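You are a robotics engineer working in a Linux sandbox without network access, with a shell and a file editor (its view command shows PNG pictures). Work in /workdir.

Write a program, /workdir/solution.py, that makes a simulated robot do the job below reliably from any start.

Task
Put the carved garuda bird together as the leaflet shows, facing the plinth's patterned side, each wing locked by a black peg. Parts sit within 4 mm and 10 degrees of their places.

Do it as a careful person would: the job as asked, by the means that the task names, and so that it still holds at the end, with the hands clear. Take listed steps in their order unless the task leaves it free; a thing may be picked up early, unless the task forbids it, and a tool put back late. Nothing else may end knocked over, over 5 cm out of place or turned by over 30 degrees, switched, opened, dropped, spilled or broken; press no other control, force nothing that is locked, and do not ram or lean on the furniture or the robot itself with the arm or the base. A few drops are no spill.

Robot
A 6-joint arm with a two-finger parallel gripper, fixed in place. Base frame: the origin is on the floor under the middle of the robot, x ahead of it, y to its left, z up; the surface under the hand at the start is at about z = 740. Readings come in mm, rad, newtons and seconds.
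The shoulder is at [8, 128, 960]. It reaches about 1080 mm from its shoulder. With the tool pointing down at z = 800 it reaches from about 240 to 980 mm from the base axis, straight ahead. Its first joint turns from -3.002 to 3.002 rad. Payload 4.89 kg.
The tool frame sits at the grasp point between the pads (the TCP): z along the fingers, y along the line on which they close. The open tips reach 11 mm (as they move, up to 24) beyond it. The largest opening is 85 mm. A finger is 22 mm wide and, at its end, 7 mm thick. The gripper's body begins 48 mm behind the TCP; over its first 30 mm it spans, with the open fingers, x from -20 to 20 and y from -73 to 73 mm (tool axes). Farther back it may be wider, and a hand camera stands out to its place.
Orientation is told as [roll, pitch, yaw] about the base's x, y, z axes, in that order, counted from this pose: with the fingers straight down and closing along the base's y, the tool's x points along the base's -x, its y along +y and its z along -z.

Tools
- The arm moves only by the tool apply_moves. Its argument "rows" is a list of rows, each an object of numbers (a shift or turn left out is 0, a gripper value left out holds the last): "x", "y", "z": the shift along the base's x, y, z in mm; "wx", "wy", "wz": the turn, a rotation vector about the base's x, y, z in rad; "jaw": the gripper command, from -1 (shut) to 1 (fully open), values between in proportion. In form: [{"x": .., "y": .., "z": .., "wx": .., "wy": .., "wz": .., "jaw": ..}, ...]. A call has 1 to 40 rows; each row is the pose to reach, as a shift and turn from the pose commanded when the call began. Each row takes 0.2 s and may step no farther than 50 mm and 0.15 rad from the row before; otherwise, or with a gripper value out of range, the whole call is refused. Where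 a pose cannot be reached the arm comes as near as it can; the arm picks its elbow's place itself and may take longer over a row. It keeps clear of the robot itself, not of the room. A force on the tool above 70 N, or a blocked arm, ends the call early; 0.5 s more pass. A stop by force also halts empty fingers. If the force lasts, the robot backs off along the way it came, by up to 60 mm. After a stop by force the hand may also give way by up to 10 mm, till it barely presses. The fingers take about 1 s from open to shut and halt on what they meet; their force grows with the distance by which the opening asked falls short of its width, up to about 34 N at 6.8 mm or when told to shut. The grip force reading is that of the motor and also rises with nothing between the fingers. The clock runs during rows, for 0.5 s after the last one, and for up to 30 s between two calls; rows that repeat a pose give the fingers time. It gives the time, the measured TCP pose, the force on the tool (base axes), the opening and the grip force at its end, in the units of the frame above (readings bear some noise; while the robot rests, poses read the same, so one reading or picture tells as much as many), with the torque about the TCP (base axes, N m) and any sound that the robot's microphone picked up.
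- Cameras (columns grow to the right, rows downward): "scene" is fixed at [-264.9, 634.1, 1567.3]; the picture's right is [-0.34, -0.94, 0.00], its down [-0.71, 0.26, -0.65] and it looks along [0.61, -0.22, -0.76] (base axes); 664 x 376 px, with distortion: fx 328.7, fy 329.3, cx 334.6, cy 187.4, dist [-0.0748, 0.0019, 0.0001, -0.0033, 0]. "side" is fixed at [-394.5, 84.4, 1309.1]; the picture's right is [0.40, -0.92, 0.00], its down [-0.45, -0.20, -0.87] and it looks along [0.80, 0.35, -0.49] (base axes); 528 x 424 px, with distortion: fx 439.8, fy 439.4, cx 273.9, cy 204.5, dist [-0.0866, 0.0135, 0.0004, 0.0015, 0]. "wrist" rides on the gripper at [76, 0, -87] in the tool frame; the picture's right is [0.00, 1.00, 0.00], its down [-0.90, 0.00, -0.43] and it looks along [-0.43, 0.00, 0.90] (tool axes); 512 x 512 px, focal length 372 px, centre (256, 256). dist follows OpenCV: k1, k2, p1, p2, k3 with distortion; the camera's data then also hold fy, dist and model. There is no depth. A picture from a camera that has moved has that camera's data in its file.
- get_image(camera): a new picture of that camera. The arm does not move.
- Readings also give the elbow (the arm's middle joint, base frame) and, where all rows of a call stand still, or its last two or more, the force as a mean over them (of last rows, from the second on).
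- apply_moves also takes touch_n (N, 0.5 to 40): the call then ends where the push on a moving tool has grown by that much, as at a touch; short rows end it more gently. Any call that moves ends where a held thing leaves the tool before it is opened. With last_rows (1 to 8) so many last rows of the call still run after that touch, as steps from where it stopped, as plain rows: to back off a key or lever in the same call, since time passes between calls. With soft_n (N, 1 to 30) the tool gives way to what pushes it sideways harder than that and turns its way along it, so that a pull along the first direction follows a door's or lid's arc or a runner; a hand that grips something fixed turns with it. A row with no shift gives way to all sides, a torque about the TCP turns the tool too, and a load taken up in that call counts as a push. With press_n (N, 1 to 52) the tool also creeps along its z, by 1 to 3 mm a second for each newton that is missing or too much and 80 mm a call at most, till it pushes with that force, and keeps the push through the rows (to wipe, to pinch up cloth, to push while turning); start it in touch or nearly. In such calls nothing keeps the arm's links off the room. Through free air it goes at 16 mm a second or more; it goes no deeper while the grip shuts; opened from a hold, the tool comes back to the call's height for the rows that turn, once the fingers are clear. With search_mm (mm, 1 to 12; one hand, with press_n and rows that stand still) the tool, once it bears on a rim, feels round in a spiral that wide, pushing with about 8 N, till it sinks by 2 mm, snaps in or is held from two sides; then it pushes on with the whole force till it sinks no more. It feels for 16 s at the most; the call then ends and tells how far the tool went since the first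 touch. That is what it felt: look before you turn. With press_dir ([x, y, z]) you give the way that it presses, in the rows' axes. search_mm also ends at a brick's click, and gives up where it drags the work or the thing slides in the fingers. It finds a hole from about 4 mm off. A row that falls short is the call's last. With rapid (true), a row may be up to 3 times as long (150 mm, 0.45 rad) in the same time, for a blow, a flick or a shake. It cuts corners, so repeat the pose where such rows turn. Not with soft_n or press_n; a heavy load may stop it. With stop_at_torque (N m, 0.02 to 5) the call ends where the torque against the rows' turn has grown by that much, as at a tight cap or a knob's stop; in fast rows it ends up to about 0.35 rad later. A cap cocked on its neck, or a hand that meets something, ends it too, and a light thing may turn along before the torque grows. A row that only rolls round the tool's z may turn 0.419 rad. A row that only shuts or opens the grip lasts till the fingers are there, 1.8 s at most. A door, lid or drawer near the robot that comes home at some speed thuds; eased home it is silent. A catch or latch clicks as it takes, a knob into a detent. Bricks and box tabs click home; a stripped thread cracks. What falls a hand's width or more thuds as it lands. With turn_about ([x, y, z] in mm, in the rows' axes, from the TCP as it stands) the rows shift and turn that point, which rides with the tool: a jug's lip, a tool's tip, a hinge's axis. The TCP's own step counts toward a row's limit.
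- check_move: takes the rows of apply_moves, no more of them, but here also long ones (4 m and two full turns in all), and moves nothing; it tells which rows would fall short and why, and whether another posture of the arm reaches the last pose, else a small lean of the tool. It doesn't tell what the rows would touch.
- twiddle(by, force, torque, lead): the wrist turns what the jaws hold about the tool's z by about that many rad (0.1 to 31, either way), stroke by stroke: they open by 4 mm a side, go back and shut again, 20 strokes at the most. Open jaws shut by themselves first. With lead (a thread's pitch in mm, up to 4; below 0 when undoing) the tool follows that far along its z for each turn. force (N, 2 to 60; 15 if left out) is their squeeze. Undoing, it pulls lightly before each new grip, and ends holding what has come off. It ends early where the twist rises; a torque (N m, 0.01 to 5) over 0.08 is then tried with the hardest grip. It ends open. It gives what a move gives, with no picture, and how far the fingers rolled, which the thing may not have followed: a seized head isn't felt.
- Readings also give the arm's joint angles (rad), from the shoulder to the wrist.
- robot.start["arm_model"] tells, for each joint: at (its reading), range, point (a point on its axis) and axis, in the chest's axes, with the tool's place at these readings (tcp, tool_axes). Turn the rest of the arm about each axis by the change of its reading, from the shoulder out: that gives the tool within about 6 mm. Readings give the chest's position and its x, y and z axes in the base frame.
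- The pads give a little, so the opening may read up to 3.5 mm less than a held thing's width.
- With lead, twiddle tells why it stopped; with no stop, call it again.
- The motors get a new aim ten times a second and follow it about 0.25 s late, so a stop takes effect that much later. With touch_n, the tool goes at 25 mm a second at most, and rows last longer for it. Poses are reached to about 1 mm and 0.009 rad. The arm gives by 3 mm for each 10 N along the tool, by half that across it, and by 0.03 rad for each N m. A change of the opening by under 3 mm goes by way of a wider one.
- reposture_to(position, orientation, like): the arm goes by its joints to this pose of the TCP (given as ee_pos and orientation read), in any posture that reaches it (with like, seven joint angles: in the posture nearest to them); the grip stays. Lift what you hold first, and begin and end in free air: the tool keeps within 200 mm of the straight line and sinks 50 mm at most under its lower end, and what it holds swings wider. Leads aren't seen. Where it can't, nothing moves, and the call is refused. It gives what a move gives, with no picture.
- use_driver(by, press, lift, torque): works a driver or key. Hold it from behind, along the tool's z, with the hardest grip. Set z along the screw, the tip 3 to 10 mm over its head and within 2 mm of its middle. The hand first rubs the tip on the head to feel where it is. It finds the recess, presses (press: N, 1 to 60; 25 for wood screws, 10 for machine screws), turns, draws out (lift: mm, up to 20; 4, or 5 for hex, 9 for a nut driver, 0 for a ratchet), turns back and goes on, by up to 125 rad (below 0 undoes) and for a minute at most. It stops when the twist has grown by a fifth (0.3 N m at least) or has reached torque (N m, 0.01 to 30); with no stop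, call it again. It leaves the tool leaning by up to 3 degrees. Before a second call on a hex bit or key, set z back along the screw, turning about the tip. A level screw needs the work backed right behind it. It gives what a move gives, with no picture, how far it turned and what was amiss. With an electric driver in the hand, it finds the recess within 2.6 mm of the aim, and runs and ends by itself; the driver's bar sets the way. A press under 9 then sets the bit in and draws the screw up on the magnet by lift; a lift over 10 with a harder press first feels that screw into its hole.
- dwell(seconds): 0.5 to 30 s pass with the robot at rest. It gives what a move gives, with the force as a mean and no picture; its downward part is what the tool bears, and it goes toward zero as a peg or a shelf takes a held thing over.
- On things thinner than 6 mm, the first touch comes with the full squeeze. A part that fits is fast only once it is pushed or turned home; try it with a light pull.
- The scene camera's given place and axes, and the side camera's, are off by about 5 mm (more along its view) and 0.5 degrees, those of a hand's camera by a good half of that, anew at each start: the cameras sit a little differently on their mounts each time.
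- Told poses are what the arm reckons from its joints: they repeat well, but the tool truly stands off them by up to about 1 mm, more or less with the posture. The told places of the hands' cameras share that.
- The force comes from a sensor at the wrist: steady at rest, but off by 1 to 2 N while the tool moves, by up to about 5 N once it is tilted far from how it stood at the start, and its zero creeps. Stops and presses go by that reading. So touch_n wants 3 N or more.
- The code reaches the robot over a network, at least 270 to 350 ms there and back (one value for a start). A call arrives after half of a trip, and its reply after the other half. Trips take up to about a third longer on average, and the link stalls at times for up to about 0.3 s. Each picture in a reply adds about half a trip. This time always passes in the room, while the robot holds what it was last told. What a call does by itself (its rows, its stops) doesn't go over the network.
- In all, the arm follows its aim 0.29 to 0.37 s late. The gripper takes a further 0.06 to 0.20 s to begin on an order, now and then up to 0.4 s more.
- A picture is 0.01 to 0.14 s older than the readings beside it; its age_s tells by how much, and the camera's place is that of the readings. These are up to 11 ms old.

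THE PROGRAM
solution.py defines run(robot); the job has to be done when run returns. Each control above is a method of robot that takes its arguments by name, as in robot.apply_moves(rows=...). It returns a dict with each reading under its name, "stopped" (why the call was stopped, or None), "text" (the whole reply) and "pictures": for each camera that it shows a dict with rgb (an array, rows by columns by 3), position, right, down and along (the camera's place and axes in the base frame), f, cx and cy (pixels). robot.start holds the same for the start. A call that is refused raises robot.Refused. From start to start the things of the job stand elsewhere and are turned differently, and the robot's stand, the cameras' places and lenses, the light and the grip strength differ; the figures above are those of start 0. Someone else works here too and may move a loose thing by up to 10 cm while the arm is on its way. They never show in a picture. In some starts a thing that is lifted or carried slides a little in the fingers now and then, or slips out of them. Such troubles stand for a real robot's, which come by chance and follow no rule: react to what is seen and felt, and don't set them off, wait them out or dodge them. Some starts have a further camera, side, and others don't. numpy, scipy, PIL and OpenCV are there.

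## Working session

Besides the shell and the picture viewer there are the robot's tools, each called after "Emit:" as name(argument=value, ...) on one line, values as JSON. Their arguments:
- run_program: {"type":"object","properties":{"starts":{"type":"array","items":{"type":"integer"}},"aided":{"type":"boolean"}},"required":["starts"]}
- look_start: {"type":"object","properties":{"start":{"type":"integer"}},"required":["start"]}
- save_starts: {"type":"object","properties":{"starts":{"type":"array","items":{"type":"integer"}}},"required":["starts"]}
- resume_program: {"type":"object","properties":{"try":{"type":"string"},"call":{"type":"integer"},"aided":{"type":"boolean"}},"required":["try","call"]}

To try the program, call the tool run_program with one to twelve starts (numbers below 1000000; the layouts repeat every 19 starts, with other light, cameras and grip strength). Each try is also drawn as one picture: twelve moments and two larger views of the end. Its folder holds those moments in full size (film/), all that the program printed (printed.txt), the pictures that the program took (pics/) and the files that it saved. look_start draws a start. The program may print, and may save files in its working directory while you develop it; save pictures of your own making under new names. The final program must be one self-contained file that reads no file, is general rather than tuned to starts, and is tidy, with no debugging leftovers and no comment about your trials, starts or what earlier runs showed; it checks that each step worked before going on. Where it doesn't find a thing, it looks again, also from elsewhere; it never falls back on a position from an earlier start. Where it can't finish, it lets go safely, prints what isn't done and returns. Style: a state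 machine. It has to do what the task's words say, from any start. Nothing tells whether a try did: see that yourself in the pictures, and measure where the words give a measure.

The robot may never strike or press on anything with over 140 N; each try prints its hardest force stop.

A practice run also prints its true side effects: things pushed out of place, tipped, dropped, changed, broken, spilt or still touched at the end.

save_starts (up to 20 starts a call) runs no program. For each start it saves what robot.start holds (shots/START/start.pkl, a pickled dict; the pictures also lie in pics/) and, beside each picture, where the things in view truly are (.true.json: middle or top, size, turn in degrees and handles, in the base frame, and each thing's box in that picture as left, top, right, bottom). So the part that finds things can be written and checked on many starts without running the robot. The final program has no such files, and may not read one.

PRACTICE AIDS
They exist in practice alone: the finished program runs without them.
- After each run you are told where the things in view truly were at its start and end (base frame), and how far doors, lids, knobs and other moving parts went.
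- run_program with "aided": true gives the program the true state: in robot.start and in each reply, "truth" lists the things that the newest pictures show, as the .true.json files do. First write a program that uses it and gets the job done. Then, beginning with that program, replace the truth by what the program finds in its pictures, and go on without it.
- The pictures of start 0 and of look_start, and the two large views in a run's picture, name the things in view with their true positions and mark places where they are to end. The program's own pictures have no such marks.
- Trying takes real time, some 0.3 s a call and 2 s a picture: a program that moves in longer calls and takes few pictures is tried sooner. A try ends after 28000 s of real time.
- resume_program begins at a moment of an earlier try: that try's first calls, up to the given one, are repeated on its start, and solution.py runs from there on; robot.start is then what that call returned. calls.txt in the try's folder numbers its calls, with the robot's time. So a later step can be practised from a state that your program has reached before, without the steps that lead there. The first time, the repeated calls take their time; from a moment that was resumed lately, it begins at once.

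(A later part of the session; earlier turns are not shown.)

Emit:
run_program(starts=[19,20,22,4,24,25,9,12,15,17,18,33], aided=true)

```text
start 19: the program ran to its end; ended at 1206 s after 627 calls; force stops 0; side effects: none; picture: runs/025_start19/film.png
truly, at the start (base frame, mm): bird plinth middle [429.0, 527.0, 754.0], turned 5.0 degrees; carved bird body middle [327.0, 385.0, 768.0], turned -81.0 degrees; bird leg middle [234.0, 418.0, 780.0], turned -96.0 degrees; carved wing middle [720.0, 492.0, 793.0], turned 171.0 degrees; black locking peg middle [-22.0, 587.0, 745.0], turned 113.0 degrees; bird leg middle [159.0, 390.0, 780.0], turned -64.0 degrees; carved wing middle [802.0, 383.0, 793.0], turned -9.0 degrees; black locking peg middle [72.0, 391.0, 746.0], turned -102.0 degrees; fan-shaped tail middle [654.0, 402.0, 807.0], turned -9.0 degrees; bird neck middle [512.0, 304.0, 768.0], turned -33.0 degrees; beaked bird head middle [523.0, 379.0, 756.0], turned -151.0 degrees; red crest middle [198.0, 520.0, 773.0], turned -33.0 degrees; leg holder middle [158.0, 596.0, 751.0], turned -33.0 degrees
truly, at the end (base frame, mm): bird plinth middle [429.0, 527.0, 754.0], turned 5.0 degrees; carved bird body middle [429.0, 534.0, 846.0], turned 5.0 degrees; bird leg middle [445.0, 528.0, 791.0], turned 5.0 degrees; carved wing middle [502.0, 545.0, 885.0], turned 6.0 degrees; black locking peg middle [411.0, 536.0, 865.0], turned -177.0 degrees; bird leg middle [415.0, 526.0, 791.0], turned 5.0 degrees; carved wing middle [356.0, 531.0, 885.0], turned -174.0 degrees; black locking peg middle [447.0, 539.0, 865.0], turned -164.0 degrees; fan-shaped tail middle [427.0, 560.0, 915.0], turned 6.0 degrees; bird neck middle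 [431.0, 515.0, 889.0], turned 95.0 degrees; beaked bird head middle [432.0, 505.0, 922.0], turned 6.0 degrees; red crest middle [430.0, 515.0, 949.0], turned -84.0 degrees; bird leaflet middle [498.0, 742.0, 873.0], turned -7.0 degrees; leg holder middle [158.0, 596.0, 751.0], turned -33.0 degrees
END DONE undone [] clock 1205.4 cpu 140 real 1141 MB 244

start 20: the program ran to its end; ended at 973 s after 520 calls; force stops 0; side effects: none; picture: runs/025_start20/film.png
truly, at the start (base frame, mm): bird plinth middle [512.0, 446.0, 754.0], turned -9.0 degrees; carved bird body middle [328.0, 321.0, 768.0], turned 6.0 degrees; bird leg middle [228.0, 375.0, 780.0], turned 68.0 degrees; carved wing middle [755.0, 419.0, 793.0], turned -169.0 degrees; black locking peg middle [64.0, 456.0, 746.0], turned -82.0 degrees; bird leg middle [206.0, 637.0, 780.0], turned -106.0 degrees; carved wing middle [870.0, 344.0, 793.0], turned 11.0 degrees; black locking peg middle [163.0, 352.0, 746.0], turned -61.0 degrees; fan-shaped tail middle [724.0, 312.0, 807.0], turned 11.0 degrees; bird neck middle [116.0, 612.0, 768.0], turned 126.0 degrees; beaked bird head middle [452.0, 279.0, 756.0], turned 85.0 degrees; red crest middle [334.0, 447.0, 773.0], turned -6.0 degrees
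truly, at the end (base frame, mm): bird plinth middle [511.0, 446.0, 754.0], turned -9.0 degrees; carved bird body middle [513.0, 454.0, 846.0], turned -8.0 degrees; bird leg middle [527.0, 444.0, 791.0], turned -10.0 degrees; carved wing middle [585.0, 447.0, 885.0], turned -8.0 degrees; black locking peg middle [495.0, 461.0, 865.0], turned -109.0 degrees; bird leg middle [496.0, 449.0, 791.0], turned -9.0 degrees; carved wing middle [441.0, 469.0, 885.0], turned 171.0 degrees; black locking peg middle [531.0, 456.0, 865.0], turned 121.0 degrees; fan-shaped tail middle [516.0, 480.0, 915.0], turned -8.0 degrees; bird neck middle [510.0, 434.0, 889.0], turned 171.0 degrees; beaked bird head middle [509.0, 425.0, 922.0], turned -9.0 degrees; red crest middle [510.0, 434.0, 949.0], turned 80.0 degrees; bird leaflet middle [544.0, 704.0, 873.0], turned -11.0 degrees; leg holder middle [264.0, 498.0, 751.0], turned -6.0 degrees; wing holder middle [803.0, 377.0, 753.0], turned 11.0 degrees
END DONE undone [] clock 972.9 cpu 121 real 996 MB 262

start 22: the program ran to its end; ended at 832 s after 453 calls; force stops 0; side effects: none; picture: runs/025_start22/film.png
truly, at the start (base frame, mm): bird plinth middle [582.0, 461.0, 754.0], turned -3.0 degrees; carved bird body middle [394.0, 315.0, 768.0], turned 1.0 degrees; bird leg middle [232.0, 678.0, 780.0], turned 23.0 degrees; carved wing middle [800.0, 367.0, 793.0], turned -160.0 degrees; black locking peg middle [156.0, 411.0, 746.0], turned -19.0 degrees; bird leg middle [352.0, 613.0, 780.0], turned 88.0 degrees; carved wing middle [925.0, 311.0, 793.0], turned 20.0 degrees; black locking peg middle [223.0, 316.0, 746.0], turned -3.0 degrees; fan-shaped tail middle [786.0, 255.0, 807.0], turned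 20.0 degrees; bird neck middle [458.0, 370.0, 768.0], turned -39.0 degrees; beaked bird head middle [618.0, 260.0, 756.0], turned 11.0 degrees; red crest middle [392.0, 432.0, 773.0], turned -9.0 degrees; leg holder middle [325.0, 486.0, 751.0], turned -9.0 degrees; bird leaflet middle [631.0, 648.0, 873.0], turned -22.0 degrees
truly, at the end (base frame, mm): bird plinth middle [582.0, 461.0, 754.0], turned -3.0 degrees; carved bird body middle [583.0, 468.0, 846.0], turned -4.0 degrees; bird leg middle [597.0, 460.0, 791.0], turned -3.0 degrees; carved wing middle [510.0, 477.0, 885.0], turned 176.0 degrees; black locking peg middle [602.0, 471.0, 865.0], turned -127.0 degrees; bird leg middle [567.0, 462.0, 791.0], turned -3.0 degrees; carved wing middle [656.0, 468.0, 885.0], turned -4.0 degrees; black locking peg middle [565.0, 474.0, 865.0], turned 30.0 degrees; fan-shaped tail middle [584.0, 494.0, 915.0], turned -3.0 degrees; bird neck middle [582.0, 448.0, 889.0], turned -4.0 degrees; beaked bird head middle [582.0, 439.0, 922.0], turned -3.0 degrees; red crest middle [582.0, 449.0, 949.0], turned 87.0 degrees; bird leaflet middle [631.0, 648.0, 873.0], turned -22.0 degrees; wing holder middle [858.0, 341.0, 753.0], turned 27.0 degrees; leg holder middle [325.0, 486.0, 751.0], turned -9.0 degrees
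END DONE undone [] clock 831.6 cpu 106 real 868 MB 236

start 4: the program ran to its end; ended at 901 s after 469 calls; force stops 0; side effects: none; picture: runs/025_start4/film.png
truly, at the start (base frame, mm): bird plinth middle [370.0, 517.0, 754.0], turned -9.0 degrees; carved bird body middle [287.0, 373.0, 768.0], turned 66.0 degrees; bird leg middle [-17.0, 601.0, 780.0], turned 170.0 degrees; carved wing middle [637.0, 501.0, 793.0], turned -179.0 degrees; black locking peg middle [-85.0, 650.0, 746.0], turned -109.0 degrees; bird leg middle [32.0, 372.0, 780.0], turned -16.0 degrees; carved wing middle [738.0, 408.0, 793.0], turned 1.0 degrees; black locking peg middle [-18.0, 439.0, 746.0], turned -76.0 degrees; fan-shaped tail middle [589.0, 400.0, 807.0], turned 1.0 degrees; bird neck middle [178.0, 359.0, 768.0], turned -53.0 degrees; beaked bird head middle [396.0, 324.0, 756.0], turned 63.0 degrees; red crest middle [185.0, 453.0, 773.0], turned -27.0 degrees; leg holder middle [137.0, 525.0, 751.0], turned -27.0 degrees; bird leaflet middle [365.0, 714.0, 873.0], turned -23.0 degrees
truly, at the end (base frame, mm): bird plinth middle [370.0, 517.0, 754.0], turned -9.0 degrees; carved bird body middle [372.0, 524.0, 846.0], turned -10.0 degrees; bird leg middle [385.0, 514.0, 791.0], turned -9.0 degrees; carved wing middle [445.0, 516.0, 885.0], turned -10.0 degrees; black locking peg middle [355.0, 531.0, 865.0], turned -157.0 degrees; bird leg middle [356.0, 519.0, 791.0], turned -9.0 degrees; carved wing middle [301.0, 540.0, 885.0], turned 171.0 degrees; black locking peg middle [391.0, 525.0, 865.0], turned -111.0 degrees; fan-shaped tail middle [376.0, 550.0, 915.0], turned -9.0 degrees; bird neck middle [369.0, 505.0, 889.0],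 turned -98.0 degrees; beaked bird head middle [367.0, 495.0, 922.0], turned -10.0 degrees; red crest middle [369.0, 505.0, 949.0], turned 81.0 degrees; bird leaflet middle [365.0, 714.0, 873.0], turned -23.0 degrees; leg holder middle [137.0, 525.0, 751.0], turned -27.0 degrees; wing holder middle [678.0, 452.0, 753.0], turned 1.0 degrees
END DONE undone [] clock 901.2 cpu 115 real 936 MB 265

start 24: the program ran to its end; ended at 809 s after 410 calls; force stops 0; side effects: none; picture: runs/025_start24/film.png
truly, at the start (base frame, mm): bird plinth middle [405.0, 482.0, 754.0], turned -9.0 degrees; carved bird body middle [315.0, 354.0, 768.0], turned -119.0 degrees; bird leg middle [47.0, 404.0, 780.0], turned -88.0 degrees; carved wing middle [658.0, 470.0, 793.0], turned -165.0 degrees; black locking peg middle [99.0, 716.0, 746.0], turned 36.0 degrees; bird leg middle [85.0, 346.0, 780.0], turned 135.0 degrees; carved wing middle [778.0, 405.0, 793.0], turned 15.0 degrees; black locking peg middle [247.0, 595.0, 746.0], turned -85.0 degrees; fan-shaped tail middle [636.0, 360.0, 807.0], turned 15.0 degrees; bird neck middle [430.0, 316.0, 768.0], turned -127.0 degrees; beaked bird head middle [546.0, 288.0, 756.0], turned -130.0 degrees; red crest middle [224.0, 424.0, 773.0], turned -23.0 degrees; leg holder middle [172.0, 493.0, 751.0], turned -23.0 degrees; wing holder middle [709.0, 432.0, 753.0], turned 15.0 degrees
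truly, at the end (base frame, mm): bird plinth middle [405.0, 482.0, 754.0], turned -9.0 degrees; carved bird body middle [407.0, 489.0, 846.0], turned -9.0 degrees; bird leg middle [391.0, 484.0, 791.0], turned -9.0 degrees; carved wing middle [480.0, 481.0, 885.0], turned -9.0 degrees; black locking peg middle [426.0, 490.0, 865.0], turned -109.0 degrees; bird leg middle [421.0, 479.0, 791.0], turned -9.0 degrees; carved wing middle [335.0, 504.0, 885.0], turned 171.0 degrees; black locking peg middle [389.0, 495.0, 865.0], turned 92.0 degrees; fan-shaped tail middle [411.0, 514.0, 915.0], turned -9.0 degrees; bird neck middle [404.0, 469.0, 889.0], turned -99.0 degrees; beaked bird head middle [402.0, 460.0, 922.0], turned -9.0 degrees; red crest middle [403.0, 469.0, 949.0], turned 81.0 degrees; leg holder middle [172.0, 493.0, 751.0], turned -23.0 degrees; bird leaflet middle [451.0, 739.0, 873.0], turned -5.0 degrees; wing holder middle [709.0, 432.0, 753.0], turned 15.0 degrees
END DONE undone [] clock 809.2 cpu 98 real 842 MB 262

start 25: the program ran to its end; ended at 822 s after 428 calls; force stops 0; side effects: none; picture: runs/025_start25/film.png
truly, at the start (base frame, mm): bird plinth middle [512.0, 517.0, 754.0], turned -9.0 degrees; carved bird body middle [384.0, 359.0, 768.0], turned 83.0 degrees; bird leg middle [100.0, 687.0, 780.0], turned -158.0 degrees; carved wing middle [780.0, 508.0, 793.0], turned 155.0 degrees; black locking peg middle [182.0, 778.0, 746.0], turned -115.0 degrees; bird leg middle [131.0, 447.0, 780.0], turned -145.0 degrees; carved wing middle [830.0, 380.0, 793.0], turned -25.0 degrees; black locking peg middle [241.0, 526.0, 767.0], turned 3.0 degrees; fan-shaped tail middle [692.0, 438.0, 807.0],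 turned -25.0 degrees; bird neck middle [362.0, 460.0, 768.0], turned 16.0 degrees; beaked bird head middle [595.0, 339.0, 756.0], turned 143.0 degrees; red crest middle [340.0, 531.0, 773.0], turned 3.0 degrees; leg holder middle [263.0, 569.0, 751.0], turned 3.0 degrees; bird leaflet middle [543.0, 789.0, 873.0], turned -7.0 degrees; wing holder middle [795.0, 446.0, 753.0], turned -25.0 degrees
truly, at the end (base frame, mm): bird plinth middle [512.0, 517.0, 754.0], turned -9.0 degrees; carved bird body middle [513.0, 524.0, 846.0], turned -9.0 degrees; bird leg middle [497.0, 520.0, 791.0], turned -9.0 degrees; carved wing middle [585.0, 517.0, 885.0], turned -9.0 degrees; black locking peg middle [495.0, 531.0, 865.0], turned 89.0 degrees; bird leg middle [527.0, 515.0, 791.0], turned -9.0 degrees; carved wing middle [441.0, 540.0, 885.0], turned 171.0 degrees; black locking peg middle [532.0, 526.0, 865.0], turned -110.0 degrees; fan-shaped tail middle [516.0, 550.0, 915.0], turned 171.0 degrees; bird neck middle [510.0, 505.0, 889.0], turned 82.0 degrees; beaked bird head middle [509.0, 496.0, 922.0], turned -10.0 degrees; red crest middle [510.0, 506.0, 949.0], turned 80.0 degrees; leg holder middle [263.0, 569.0, 751.0], turned 3.0 degrees; bird leaflet middle [543.0, 789.0, 873.0], turned -7.0 degrees; wing holder middle [795.0, 446.0, 753.0], turned -25.0 degrees
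END DONE undone [] clock 822.2 cpu 106 real 854 MB 257

start 9: the program ran to its end; ended at 837 s after 430 calls; force stops 0; side effects: none; picture: runs/025_start9/film.png
truly, at the start (base frame, mm): bird plinth middle [547.0, 411.0, 754.0], turned -9.0 degrees; carved bird body middle [402.0, 282.0, 768.0], turned -60.0 degrees; bird leg middle [124.0, 325.0, 780.0], turned -82.0 degrees; carved wing middle [820.0, 404.0, 793.0], turned 163.0 degrees; black locking peg middle [113.0, 492.0, 746.0], turned 34.0 degrees; bird leg middle [177.0, 290.0, 780.0], turned -30.0 degrees; carved wing middle [887.0, 285.0, 793.0], turned -17.0 degrees; black locking peg middle [166.0, 367.0, 746.0], turned 61.0 degrees; fan-shaped tail middle [742.0, 323.0, 807.0], turned -17.0 degrees; bird neck middle [588.0, 203.0, 768.0], turned 32.0 degrees; beaked bird head middle [635.0, 276.0, 756.0], turned 82.0 degrees; red crest middle [361.0, 445.0, 773.0], turned 9.0 degrees; wing holder middle [843.0, 345.0, 753.0], turned -17.0 degrees; leg holder middle [280.0, 475.0, 751.0], turned 9.0 degrees
truly, at the end (base frame, mm): bird plinth middle [547.0, 411.0, 754.0], turned -9.0 degrees; carved bird body middle [548.0, 418.0, 846.0], turned -9.0 degrees; bird leg middle [562.0, 409.0, 791.0], turned -9.0 degrees; carved wing middle [477.0, 433.0, 885.0], turned 171.0 degrees; black locking peg middle [531.0, 425.0, 865.0], turned 71.0 degrees; bird leg middle [532.0, 413.0, 791.0], turned -9.0 degrees; carved wing middle [621.0, 410.0, 885.0], turned -10.0 degrees; black locking peg middle [567.0, 419.0, 865.0], turned -88.0 degrees; fan-shaped tail middle [552.0, 443.0, 915.0], turned 171.0 degrees; bird neck middle [546.0, 398.0, 889.0], turned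 80.0 degrees; beaked bird head middle [544.0, 389.0, 922.0], turned -9.0 degrees; red crest middle [546.0, 399.0, 949.0], turned 81.0 degrees; bird leaflet middle [569.0, 662.0, 873.0], turned -16.0 degrees; leg holder middle [280.0, 475.0, 751.0], turned 9.0 degrees; wing holder middle [843.0, 345.0, 753.0], turned -17.0 degrees
END DONE undone [] clock 836.6 cpu 107 real 835 MB 260

start 12: the program ran to its end; ended at 801 s after 430 calls; force stops 0; side effects: none; picture: runs/025_start12/film.png
truly, at the start (base frame, mm): bird plinth middle [512.0, 376.0, 754.0], turned -9.0 degrees; carved bird body middle [442.0, 223.0, 768.0], turned -139.0 degrees; bird leg middle [159.0, 620.0, 780.0], turned 28.0 degrees; carved wing middle [816.0, 390.0, 793.0], turned 154.0 degrees; black locking peg middle [100.0, 372.0, 746.0], turned 32.0 degrees; bird leg middle [381.0, 297.0, 780.0], turned -81.0 degrees; carved wing middle [864.0, 262.0, 793.0], turned -26.0 degrees; black locking peg middle [64.0, 552.0, 746.0], turned 80.0 degrees; fan-shaped tail middle [727.0, 322.0, 807.0], turned -26.0 degrees; bird neck middle [256.0, 615.0, 768.0], turned -28.0 degrees; beaked bird head middle [739.0, 185.0, 756.0], turned 47.0 degrees; red crest middle [338.0, 376.0, 773.0], turned -7.0 degrees; leg holder middle [269.0, 427.0, 751.0], turned -7.0 degrees; bird leaflet middle [570.0, 634.0, 873.0], turned -14.0 degrees
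truly, at the end (base frame, mm): bird plinth middle [512.0, 376.0, 754.0], turned -9.0 degrees; carved bird body middle [513.0, 383.0, 846.0], turned -9.0 degrees; bird leg middle [527.0, 373.0, 791.0], turned -9.0 degrees; carved wing middle [442.0, 398.0, 885.0], turned 171.0 degrees; black locking peg middle [532.0, 384.0, 865.0], turned 124.0 degrees; bird leg middle [497.0, 378.0, 791.0], turned -9.0 degrees; carved wing middle [586.0, 375.0, 885.0], turned -9.0 degrees; black locking peg middle [495.0, 390.0, 865.0], turned 115.0 degrees; fan-shaped tail middle [517.0, 408.0, 915.0], turned 172.0 degrees; bird neck middle [510.0, 363.0, 889.0], turned -8.0 degrees; beaked bird head middle [509.0, 354.0, 922.0], turned -9.0 degrees; red crest middle [510.0, 364.0, 949.0], turned 81.0 degrees; bird leaflet middle [570.0, 634.0, 873.0], turned -14.0 degrees; leg holder middle [269.0, 427.0, 751.0], turned -7.0 degrees
END DONE undone [] clock 800.9 cpu 103 real 839 MB 262

start 15: the program ran to its end; ended at 917 s after 465 calls; force stops 0; side effects: none; picture: runs/025_start15/film.png
truly, at the start (base frame, mm): bird plinth middle [480.0, 423.0, 754.0], turned -31.0 degrees; carved bird body middle [410.0, 283.0, 768.0], turned 34.0 degrees; bird leg middle [313.0, 309.0, 780.0], turned 137.0 degrees; carved wing middle [749.0, 365.0, 793.0], turned -177.0 degrees; black locking peg middle [258.0, 562.0, 746.0], turned 30.0 degrees; bird leg middle [30.0, 395.0, 780.0], turned -81.0 degrees; carved wing middle [852.0, 275.0, 793.0], turned 3.0 degrees; black locking peg middle [227.0, 628.0, 746.0], turned 153.0 degrees; fan-shaped tail middle [703.0, 262.0, 807.0], turned 3.0 degrees; bird neck middle [294.0, 593.0, 768.0], turned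 -143.0 degrees; beaked bird head middle [588.0, 225.0, 756.0], turned -173.0 degrees; red crest middle [274.0, 402.0, 773.0], turned -10.0 degrees; wing holder middle [791.0, 317.0, 753.0], turned 3.0 degrees
truly, at the end (base frame, mm): bird plinth middle [480.0, 423.0, 754.0], turned -31.0 degrees; carved bird body middle [484.0, 429.0, 846.0], turned -30.0 degrees; bird leg middle [493.0, 416.0, 791.0], turned -31.0 degrees; carved wing middle [549.0, 397.0, 885.0], turned -29.0 degrees; black locking peg middle [502.0, 424.0, 865.0], turned -107.0 degrees; bird leg middle [467.0, 431.0, 791.0], turned -31.0 degrees; carved wing middle [423.0, 470.0, 885.0], turned 149.0 degrees; black locking peg middle [470.0, 442.0, 865.0], turned 48.0 degrees; fan-shaped tail middle [497.0, 452.0, 915.0], turned -30.0 degrees; bird neck middle [474.0, 412.0, 889.0], turned -120.0 degrees; beaked bird head middle [470.0, 404.0, 922.0], turned -30.0 degrees; red crest middle [475.0, 412.0, 949.0], turned 59.0 degrees; bird leaflet middle [543.0, 653.0, 873.0], turned -16.0 degrees; leg holder middle [208.0, 457.0, 751.0], turned -10.0 degrees
END DONE undone [] clock 917.0 cpu 118 real 905 MB 271

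start 17: the program ran to its end; ended at 777 s after 402 calls; force stops 0; side effects: garuda body on the floor; picture: runs/025_start17/film.png
truly, at the start (base frame, mm): bird plinth middle [370.0, 446.0, 754.0], turned -9.0 degrees; carved bird body middle [199.0, 319.0, 768.0], turned 37.0 degrees; bird leg middle [121.0, 299.0, 780.0], turned 65.0 degrees; carved wing middle [657.0, 417.0, 793.0], turned 178.0 degrees; black locking peg middle [17.0, 350.0, 746.0], turned -73.0 degrees; bird leg middle [76.0, 650.0, 780.0], turned 92.0 degrees; carved wing middle [752.0, 318.0, 793.0], turned -2.0 degrees; black locking peg middle [-44.0, 474.0, 745.0], turned -62.0 degrees; fan-shaped tail middle [602.0, 319.0, 807.0], turned -2.0 degrees; bird neck middle [234.0, 388.0, 768.0], turned -170.0 degrees; beaked bird head middle [418.0, 264.0, 756.0], turned 25.0 degrees; red crest middle [169.0, 460.0, 773.0], turned -17.0 degrees; leg holder middle [110.0, 523.0, 751.0], turned -17.0 degrees
truly, at the end (base frame, mm): bird plinth middle [370.0, 446.0, 754.0], turned -9.0 degrees; carved bird body middle [239.0, 265.0, 28.0], turned -76.0 degrees; bird leg middle [356.0, 449.0, 791.0], turned -10.0 degrees; carved wing middle [657.0, 417.0, 793.0], turned 178.0 degrees; black locking peg middle [17.0, 350.0, 746.0], turned -73.0 degrees; bird leg middle [385.0, 444.0, 791.0], turned -9.0 degrees; carved wing middle [752.0, 318.0, 793.0], turned -2.0 degrees; black locking peg middle [-44.0, 474.0, 745.0], turned -62.0 degrees; fan-shaped tail middle [602.0, 319.0, 807.0], turned -2.0 degrees; bird neck middle [221.0, 414.0, 752.0], turned 129.0 degrees; beaked bird head middle [418.0, 264.0, 756.0], turned 25.0 degrees; red crest middle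 [169.0, 460.0, 773.0], turned -17.0 degrees; wing holder middle [694.0, 365.0, 753.0], turned -2.0 degrees; bird leaflet middle [441.0, 680.0, 873.0], turned -16.0 degrees
END RECOVER undone ['body', 'left wing', 'right wing', 'left peg', 'right peg', 'tail', 'neck', 'head', 'crest'] clock 775.9 cpu 104 real 740 MB 259

start 18: the program ran to its end; ended at 654 s after 319 calls; force stops 0; side effects: garuda wing0 is still touched; picture: runs/025_start18/film.png
truly, at the start (base frame, mm): bird plinth middle [412.0, 512.0, 754.0], turned 8.0 degrees; carved bird body middle [329.0, 306.0, 768.0], turned 166.0 degrees; bird leg middle [180.0, 395.0, 780.0], turned 109.0 degrees; carved wing middle [683.0, 449.0, 793.0], turned -176.0 degrees; black locking peg middle [-35.0, 570.0, 746.0], turned -64.0 degrees; bird leg middle [135.0, 337.0, 780.0], turned -127.0 degrees; carved wing middle [789.0, 362.0, 793.0], turned 4.0 degrees; black locking peg middle [104.0, 413.0, 746.0], turned -140.0 degrees; fan-shaped tail middle [641.0, 346.0, 807.0], turned 4.0 degrees; bird neck middle [22.0, 372.0, 768.0], turned 52.0 degrees; beaked bird head middle [571.0, 276.0, 756.0], turned -107.0 degrees; red crest middle [213.0, 437.0, 773.0], turned -27.0 degrees; leg holder middle [166.0, 510.0, 751.0], turned -27.0 degrees; bird leaflet middle [479.0, 725.0, 873.0], turned 3.0 degrees
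truly, at the end (base frame, mm): bird plinth middle [412.0, 512.0, 754.0], turned 8.0 degrees; carved bird body middle [412.0, 519.0, 846.0], turned 8.0 degrees; bird leg middle [427.0, 514.0, 791.0], turned 8.0 degrees; carved wing middle [719.0, 591.0, 745.0], turned 142.0 degrees; black locking peg middle [-35.0, 570.0, 746.0], turned -64.0 degrees; bird leg middle [398.0, 510.0, 791.0], turned 8.0 degrees; carved wing middle [789.0, 362.0, 793.0], turned 4.0 degrees; black locking peg middle [104.0, 413.0, 746.0], turned -140.0 degrees; fan-shaped tail middle [641.0, 346.0, 807.0], turned 4.0 degrees; bird neck middle [22.0, 372.0, 768.0], turned 52.0 degrees; beaked bird head middle [571.0, 276.0, 756.0], turned -107.0 degrees; red crest middle [213.0, 437.0, 773.0], turned -27.0 degrees; wing holder middle [727.0, 403.0, 753.0], turned 4.0 degrees; bird leaflet middle [474.0, 732.0, 873.0], turned 5.0 degrees
END RECOVER undone ['left wing', 'right wing', 'left peg', 'right peg', 'tail', 'neck', 'head', 'crest'] clock 654.2 cpu 76 real 634 MB 262

start 33: the program ran to its end; ended at 891 s after 474 calls; force stops 0; side effects: none; picture: runs/025_start33/film.png
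truly, at the start (base frame, mm): bird plinth middle [577.0, 54.0, 754.0], turned -54.0 degrees; carved bird body middle [404.0, 8.0, 768.0], turned -11.0 degrees; bird leg middle [331.0, 94.0, 780.0], turned 172.0 degrees; carved wing middle [828.0, -120.0, 793.0], turned 118.0 degrees; black locking peg middle [247.0, 363.0, 746.0], turned 135.0 degrees; bird leg middle [453.0, 421.0, 780.0], turned 84.0 degrees; carved wing middle [791.0, -252.0, 793.0], turned -62.0 degrees; black locking peg middle [560.0, 369.0, 746.0], turned -133.0 degrees; fan-shaped tail middle [716.0, -122.0, 807.0], turned -62.0 degrees; bird neck middle [246.0, 183.0, 768.0], turned 65.0 degrees; beaked bird head middle [541.0, -113.0, 756.0], turned -150.0 degrees; red crest middle [462.0, 130.0, 773.0], turned -47.0 degrees; bird leaflet middle [796.0, 211.0, 873.0], turned -56.0 degrees; leg holder middle [442.0, 214.0, 751.0], turned -47.0 degrees; wing holder middle [803.0, -178.0, 753.0], turned -62.0 degrees
truly, at the end (base frame, mm): bird plinth middle [577.0, 54.0, 754.0], turned -54.0 degrees; carved bird body middle [583.0, 57.0, 846.0], turned -55.0 degrees; bird leg middle [569.0, 65.0, 791.0], turned -54.0 degrees; carved wing middle [629.0, 0.0, 885.0], turned -55.0 degrees; black locking peg middle [597.0, 44.0, 865.0], turned 138.0 degrees; bird leg middle [586.0, 41.0, 791.0], turned -54.0 degrees; carved wing middle [544.0, 119.0, 885.0], turned 125.0 degrees; black locking peg middle [576.0, 74.0, 865.0], turned 44.0 degrees; fan-shaped tail middle [604.0, 72.0, 915.0], turned -54.0 degrees; bird neck middle [567.0, 46.0, 889.0], turned 124.0 degrees; beaked bird head middle [560.0, 40.0, 922.0], turned -54.0 degrees; red crest middle [568.0, 46.0, 949.0], turned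 36.0 degrees; leg holder middle [442.0, 214.0, 751.0], turned -47.0 degrees; bird leaflet middle [796.0, 211.0, 873.0], turned -56.0 degrees
END DONE undone [] clock 891.2 cpu 113 real 917 MB 254
```

```bash
cd /workdir && df -h . | tail -1 && ls runs | tail -30 && wc -l src/*.py && dev/sm 025
```

```text
/dev/vda        252G   25G   57G  31% /
018_start1
019_start1
020_start1
021_start2
021_start3
021_start4
021_start5
021_start6
021_start7
022_start4
023_start2
023_start7
024_start10
024_start11
024_start13
024_start14
024_start16
024_start8
025_start12
025_start15
025_start17
025_start18
025_start19
025_start20
025_start22
025_start24
025_start25
025_start33
025_start4
025_start9
    92 src/a_geometry.py
   186 src/b_shapes.py
   174 src/c_parts.py
    99 src/d_kinematics.py
   235 src/e_pictures.py
   312 src/f_finding.py
   126 src/g_space.py
   228 src/h_grasps.py
   119 src/i_arm.py
   180 src/j_scene.py
   240 src/k_lookout.py
   331 src/l_job.py
  2322 total
## 025_start12: END DONE undone [] clock 800.9 cpu 103 real 839 MB 262
 #166 wing press 1; #199 wing press 1; #258 SET_DOWN peg;
## 025_start15: END DONE undone [] clock 917.0 cpu 118 real 905 MB 271
 #173 wing press 1; #207 wing press 1; #236 CARRY: the peg slipped out of the fingers; #237 SEARCH peg; #295 SET_DOWN peg;
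## 025_start17: END RECOVER undone ['body', 'left wing', 'right wing', 'left peg', 'right peg', 'tail', 'neck', 'head', 'crest'] clock 775.9 cpu 104 real 740 MB 259
 #130 CARRY: the body slipped out of the fingers; #137 SEARCH body; #147 SEARCH body; #156 SEARCH body; #165 SEARCH body; #248 SEARCH: no body is to be seen; #249 SEARCH body; #337 SEARCH: no body is to be seen; #338 SEARCH body; #402 PICK: the body has been moved;
## 025_start18: END RECOVER undone ['left wing', 'right wing', 'left peg', 'right peg', 'tail', 'neck', 'head', 'crest'] clock 654.2 cpu 76 real 634 MB 262
 #162 CARRY: the wing slipped out of the fingers; #163 SEARCH wing; #186 PICK: the arm fell short of its aim; #203 PICK: the arm fell short of its aim; #218 PICK: the arm fell short of its aim; #233 PICK: the arm fell short of its aim; #250 CARRY: the wing slipped out of the fingers; #251 SEARCH wing; #274 PICK: the arm fell short of its aim; #289 PICK: the arm fell short of its aim; #304 PICK: the arm fell short of its aim; #319 PICK: the arm fell short of its aim;
## 025_start19: END DONE undone [] clock 1205.4 cpu 140 real 1141 MB 244
 #96 CARRY: the leg slipped out of the fingers; #97 SEARCH leg; #125 leg sights 17; #217 INSERT: the body does not go in; #184 body sights 17; #221 SET_DOWN body; #257 SEARCH body; #289 wing press 1; #323 wing press 1; #413 CARRY: the tail slipped out of the fingers; #420 SEARCH tail; #429 SEARCH tail; #456 SET_DOWN tail; #479 SET_DOWN tail; #502 tail sights 7; #578 head press 1;
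## 025_start20: END DONE undone [] clock 972.9 cpu 121 real 996 MB 262
 #68 leg sights 5; #103 leg sights 5; #174 wing press 1; #207 wing press 1; #226 LOCATE: the peg is not where it was; #227 SEARCH peg; #255 CARRY: the peg slipped out of the fingers; #256 SEARCH peg; #316 INSERT: the right peg does not go in; #283 peg sights 17; #320 SET_DOWN peg;
## 025_start22: END DONE undone [] clock 831.6 cpu 106 real 868 MB 236
 #125 body sights 5; #166 wing press 1; #200 wing press 1; #228 SET_DOWN peg; #283 SET_DOWN peg;
## 025_start24: END DONE undone [] clock 809.2 cpu 98 real 842 MB 262
 #167 wing press 1; #201 wing press 1;
## 025_start25: END DONE undone [] clock 822.2 cpu 106 real 854 MB 257
 #166 wing press 1; #199 wing press 1; #227 SET_DOWN peg;
## 025_start33: END DONE undone [] clock 891.2 cpu 113 real 917 MB 254
 #167 wing press 1; #201 wing press 1; #220 LOCATE: the peg is not where it was; #221 SEARCH peg; #296 peg press 2;
## 025_start4: END DONE undone [] clock 901.2 cpu 115 real 936 MB 265
 #165 wing press 1; #199 wing press 1; #224 PICK: the arm fell short of its aim; #274 SET_DOWN peg; #395 head press 1; #450 crest press 1;
## 025_start9: END DONE undone [] clock 836.6 cpu 107 real 835 MB 260
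 #131 body sights 5; #171 wing press 1; #204 wing press 1; #254 LOCATE: the peg is not where it was; #255 SEARCH peg;
```

```bash
cd /workdir && cat src/l_job.py
```

```text
# ----------------------------------------------------------------------------
# The job, as a state machine. Each state's method returns the next state.
# ----------------------------------------------------------------------------

State = enum.Enum('State', 'SURVEY CHOOSE SEARCH LOCATE APPROACH SHOVE PICK CARRY INSERT '
                           'PRESS SET_DOWN RELEASE CHECK RECOVER FINISH GIVE_UP DONE')
HOVER = 6.0
LEAST_MATCH = 0.2
MOST_SETBACKS = 16

# Where to aim in turn: aside and up for a wing, which binds if low but not if a little high;
# for the other parts, steps along and across the camera's line of sight, and twists.
WING_NUDGES = ((0, 1), (0, 3), (0, -1), (1, 1.5), (-1, 1.5), (0, 5), (0, -3))
NUDGES = ((0, 0, 0), (0, 0, 0), (1.3, 0, 0), (-1.3, 0, 0), (0, 0, 7), (0, 0, -7),
          (2.8, 0, 0), (-2.8, 0, 0), (0, 1.3, 0), (0, -1.3, 0))


class Job:
    def __init__(self, robot):
        self.arm = Arm(robot)
        self.scene = Scene(self.arm.tool)
        self.lookout = Lookout(self.arm, self.scene)
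        self.part, self.places, self.plan, self.offset = None, [], None, None
        self.fewest_undone, self.setbacks = len(PLACES), 0

    def step(self, state):
        if self.setbacks >= MOST_SETBACKS:
            state = State.GIVE_UP
        try:
            return getattr(self, state.name.lower())()
        except Mishap as mishap:
            print(f'{state.name}: {mishap}')
            if isinstance(mishap, Dropped):
                self.scene.lost.append(self.arm.let_go())
            self.setbacks += 1
            return State.RECOVER

    def undone(self):
        return [place for place in PLACES.values() if not self.scene.is_home(place)]

    def survey(self):
        """Find everything on the table, and measure the camera against the plinth."""
        scene, lookout = self.scene, self.lookout
        views = lookout.survey()
        scene.loose.clear()
        scene.discover(['plinth'], views)
        if not scene.bird:
            raise Mishap('the plinth is not to be seen')
        lookout.calibrate(views)
        scene.discover(FURNITURE + PARTS, views)
        plinth = scene.bird['plinth']
        close = lookout.views_of(plinth.centre, 250, (45, 85, 45, 65, 45), scene.things(plinth), apart=65)
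        if lookout.calibrate(close, views) < GOOD_LIKENESS:
            scene.bird.clear()
            raise Mishap('the plinth is not where it was')
        lookout.review(views + close)
        scene.discover(FURNITURE + PARTS, views + close)
        return State.CHOOSE

    def choose(self):
        """Take up the first step of the leaflet that is not done."""
        scene, undone = self.scene, self.undone()
        if len(undone) < self.fewest_undone:
            self.fewest_undone, self.setbacks = len(undone), 0
        if not undone:
            return State.FINISH
        self.plan, self.places = None, [place for place in undone if place.kind == undone[0].kind]
        for place in self.places:
            if place.name in scene.bird:
                self.setbacks += 1
                # A peg that stays far out stands on its wing's tenon.
                if place.kind == 'peg' and scene.gap(place) > 14 and self.setbacks % 2:
                    place = PLACES[place.name.replace('peg', 'wing')]
                self.part, self.places = scene.bird[place.name], [place]
                return State.APPROACH
        parts = [thing for thing in scene.loose if thing.kind == undone[0].kind]
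        if scene.lost or not parts:
            return State.SEARCH
        self.part = max(parts, key=lambda part: tilt_of(part.pose))
        return State.LOCATE

    def search(self):
        """Look where things were lost; failing that, everywhere, and behind the large things."""
        scene, kind = self.scene, self.places[0].kind
        if scene.lost and self.setbacks % 4 < 3:
            thing = scene.lost.pop()
            if thing.kind in scene.missing(FURNITURE + PARTS):
                self.lookout.search_near(thing.centre, (70, 50, 50))
            return State.CHOOSE
        scene.lost.clear()
        scene.discover(FURNITURE + PARTS, self.lookout.survey())
        for thing in scene.things():
            if thing.kind in FURNITURE and kind in scene.missing(PARTS):
                self.lookout.search_near(thing.centre, (35, 35, 35, 35))
        if not any(thing.kind == kind for thing in scene.loose):
            self.setbacks += 3
            raise Mishap(f'no {kind} is to be seen')
        return State.CHOOSE

    def locate(self):
        self.lookout.locate(self.part)
        return State.APPROACH

    def plans(self):
        """Plans for the part, straight to its place or by way of the table, the safest first."""
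        scene, part = self.scene, self.part
        space = scene.space(part)
        goals = {place: same_poses(part.kind, scene.goal(place)) for place in self.places}
        if part not in scene.loose:
            goals = {place: [nearest_same(part.kind, goals[place][0], part.pose)] for place in goals}
        detours = []
        for lean, later_leans in ((62, (47, 62)), (96, (96,))):
            yield from fitting_plans(part, goals, space, lean * DEG)[:12]
            if part in scene.loose:
                detours = detours or resting_plans(part, space, scene.free_spots(part))
            yield from (plan for later, plan in itertools.product(later_leans, detours)
                        if fitting_plans(part.at(plan.goal), goals, space, later * DEG, 1))
        yield from detours[self.setbacks % 4::2]

    def approach(self):
        """Choose a grasp, and bring the open hand up to it."""
        part = self.part
        for plan in self.plans():
            grasp = plan.grasp
            tool = grasp.on(part)
            load = [hand_at(np.eye(4), grasp.width), part.at(inverse(grasp.frame))]
            onward = self.scene.space(part).ways(shift(z=grasp.lift) @ tool,
                                                 plan.halt() @ grasp.frame, load, 30)
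            if any(onward) and self.arm.travel(tool @ shift(z=-APPROACH), self.scene.space(), grasp.opening):
                self.plan = plan
                return State.PICK
        if part not in self.scene.loose:
            raise Mishap(f'the {part.kind} is out of reach')
        return State.SHOVE

    def shove(self):
        """Push a part that cannot be gripped where it lies toward more room."""
        arm, scene, part = self.arm, self.scene, self.part
        for start, end in itertools.islice(shoves(part, scene.space(part), scene.handiness), 40):
            if arm.travel(start @ shift(z=-APPROACH), scene.space(), 2):
                if arm.feel(start, 4, 6):
                    arm.feel(end, 3, 5)
                arm.feel(arm.aim @ shift(z=-APPROACH), 5, 10)
                part.pose = shift(*(end - start)[:3, 3] * 0.7) @ part.pose
                self.setbacks += 1
                return State.LOCATE
        raise Mishap(f'the {part.kind} is out of reach')

    def pick(self):
        """Make sure that the part is still there, grip it, and see how it sits in the fingers."""
        arm, scene, part, grasp = self.arm, self.scene, self.part, self.plan.grasp
        fitted, merit = best_fit([nudged(part, 0.7, 1)], scene.backdrops([arm.look()], part))
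        if merit < SEATED_LIKENESS:
            raise Mishap(f'the {part.kind} has been moved')
        part.pose = fitted.pose
        tool = grasp.on(part)
        if not arm.feel(tool, 4, 6):
            if length((arm.tool - tool)[:3, 3]) > 3:
                raise Mishap(f'something is in the way to the {part.kind}')
            arm.go(shift(z=0.5) @ arm.aim)
        arm.grip(0)
        if abs(arm.opening - grasp.width) > 4:
            arm.grip(grasp.opening)
            raise Mishap(f'the fingers missed the {part.kind}')
        scene.remove(part)
        part.pose = tool @ inverse(grasp.frame)
        self.lookout.note_held(part, grasp)
        self.offset = self.offsets()[0]
        return State.PRESS if self.plan.place and self.is_entered() else State.CARRY

    def tool_at(self, gap):
        """The tool's pose with which the held part is so far short of its place."""
        return self.plan.place.drawn_out(self.plan.goal, gap) @ self.offset @ inverse(self.arm.held.pose)

    def misfit(self):
        return self.plan.place.misfit(self.arm.tool @ self.arm.held.pose, self.plan.goal)

    def is_entered(self):
        gap, beside, angle = self.misfit()
        taper = 8 if self.part.kind == 'wing' else 5
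        return -8 < gap < self.plan.place.depth - taper and beside < 7 and angle < 14 * DEG

    def carry(self):
        """Lift the part, and bring it before its place or over its spot on the table."""
        arm, plan = self.arm, self.plan
        arm.go(shift(z=plan.grasp.lift) @ arm.aim, 6)
        if not arm.travel(plan.halt() @ inverse(arm.held.pose), self.scene.space()):
            raise Mishap(f'there is no way to carry the {self.part.kind}')
        return State.INSERT if plan.place else State.SET_DOWN

    def sight(self, touching=False):
        """Look at the held part and the bird, and put the goal right."""
        arm, plan = self.arm, self.plan
        view = arm.look(touching)
        if arm.held.track(self.scene.backdrops([view])[0]) < LEAST_MATCH and not touching:
            raise Mishap(f'the {self.part.kind} has slid too far in the fingers')
        sways = np.outer((3, 6, 9), plan.goal[:3, :3] @ plan.place.way)
        merits = self.lookout.track_bird([view], [arm.held.at(view.tool @ arm.held.pose)],
                                         sways if touching and self.part.kind == 'wing' else ())
        if max(merits['plinth'], merits[plan.place.parent]) < SEATED_LIKENESS:
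            raise Mishap('the bird is not where it was')
        plan.goal = nearest_same(self.part.kind, self.scene.goal(plan.place), plan.goal)

    def offsets(self):
        """The aims to try, in the goal's frame."""
        if self.part.kind == 'wing':
            return [shift(0, aside, up) for aside, up in WING_NUDGES]
        along = -unit((inverse(self.plan.goal) @ self.arm.aim @ CAMERA_MOUNT)[:3, 3] * (1, 1, 0))
        return [upright(ahead * along + aside * np.cross(EZ, along), twist * DEG)
                for ahead, aside, twist in NUDGES if not twist or self.part.kind in TWISTING]

    def insert(self):
        """Line the part up by sight and push it in gently; if it meets the rim, aim anew."""
        arm, place = self.arm, self.plan.place
        # A wing goes half way at first: if it binds, the bird sways but the plinth stays put.
        end = place.depth / 2 if place.kind == 'wing' else self.plan.short - 2
        self.sight()
        hover = self.tool_at(place.depth + HOVER)
        for self.offset in self.offsets():
            arm.feel(hover, 4, 10)
            self.sight()
            hover, mouth = (self.tool_at(place.depth + out) for out in (HOVER, 3))
            arm.follow(line(arm.aim, mouth, 5) + line(mouth, self.tool_at(end), 2), touch=5)
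            self.sight(touching=True)
            if self.is_entered():
                return State.PRESS
        raise Mishap(f'the {place.name} does not go in')

    def press(self):
        """Push a part that has entered its place the rest of the way."""
        arm, plan = self.arm, self.plan
        if self.part.kind == 'wing':
            level = self.tool_at(self.misfit()[0])
            arm.follow(line(arm.aim, level, 2) + line(level, self.tool_at(-3), 2), touch=8)
            self.sight(touching=True)
            return State.RELEASE
        way = plan.goal[:3, :3] @ plan.place.way
        for force in (6, 9, 12):
            gap = self.misfit()[0] - plan.short
            if gap > force / 6 and self.is_entered():
                ahead = gap + force / 3 - (arm.aim - arm.tool)[:3, 3] @ way
                arm.feel(shift(*way * ahead) @ arm.aim, 1.5, force)
                self.sight(touching=True)
        return State.RELEASE

    def set_down(self):
        """Lower the part till it stands."""
        arm, plan = self.arm, self.plan
        arm.held.track(self.scene.backdrops([arm.look()])[0])
        tool = plan.goal @ inverse(arm.held.pose)
        if arm.feel(shift(z=16) @ tool, 3, 6):
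            arm.feel(shift(z=-4) @ tool, 1.2, 3)
        return State.RELEASE

    def release(self):
        """Open the fingers and draw them back."""
        arm, plan = self.arm, self.plan
        part = arm.let_go()
        if plan.place:
            self.scene.add(plan.place, part)
        else:
            self.scene.loose.append(part)
            self.setbacks += 1
        arm.grip(plan.opening)
        arm.go(arm.aim @ shift(z=-APPROACH), 6)
        self.part = part
        return State.CHECK if plan.place else State.LOCATE

    def check(self):
        """See whether the part sits in its place."""
        place, plinth = self.plan.place, self.scene.bird['plinth']
        target = apply(inverse(plinth.pose), self.scene.ideal(place.name)[:3, 3]) + (place.depth + 8) * EZ
        self.lookout.check_bird(np.minimum(target, 160), place.name)
        return State.CHOOSE

    def recover(self):
        """Get clear after a mishap; a part that is still held goes back to where it was."""
        arm, scene, plan = self.arm, self.scene, self.plan
        if arm.held:
            if plan.place and self.is_entered():
                return State.RELEASE
            spot = self.part.centre if plan.place else scene.free_spots(self.part)[self.setbacks % 3]
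            goal = shift(*(spot - self.part.centre)[:2]) @ self.part.pose
            if plan.place and self.misfit()[1] < 10:
                arm.go(self.tool_at(plan.place.depth + STAND_OFF), 6)
            self.plan = Plan(plan.grasp, goal, plan.grasp.opening)
            return State.CARRY
        back = arm.aim @ shift(z=-30)
        if scene.table and scene.space().reaches(back, 5.0):
            arm.feel(back, 5, 15)
        if not scene.bird:
            return State.SURVEY
        if plan and plan.place and length((arm.tool - plan.goal)[:2, 3]) < 200:
            if plan.place.name not in scene.bird:
                scene.add(plan.place, self.part.at(plan.place.drawn_out(plan.goal, 5)))
            return State.CHECK
        return State.CHOOSE

    def finish(self):
        """Check every part once more, and take the hand away."""
        self.lookout.check_bird((0, 0, 140))
        if self.undone():
            self.setbacks += 1
            return State.CHOOSE
        self.arm.travel(shift(z=80) @ self.arm.aim, self.scene.space())
        print('The bird is put together.')
        return State.DONE

    def give_up(self):
        """Lay down what is held, get clear, and say what is left."""
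        arm, scene = self.arm, self.scene
        try:
            if arm.held:
                spot = scene.free_spots(self.part)[0]
                arm.travel(shift(*(spot - arm.aim[:3, 3])[:2]) @ arm.aim, scene.space())
                arm.feel(shift(z=TABLE_Z - arm.aim[2, 3]) @ arm.aim, 3, 5)
            arm.held = None
            arm.grip(min(WIDE_OPEN, arm.opening + 20))
            arm.feel(shift(z=80) @ arm.aim, 5, 15)
        except Mishap as mishap:
            print(f'GIVE_UP: {mishap}')
        print('Not done:', ', '.join(place.name for place in self.undone()) or 'the last check')
        return State.DONE


def run(robot):
    job, state = Job(robot), State.SURVEY
    while state is not State.DONE:
        state = job.step(state)
```

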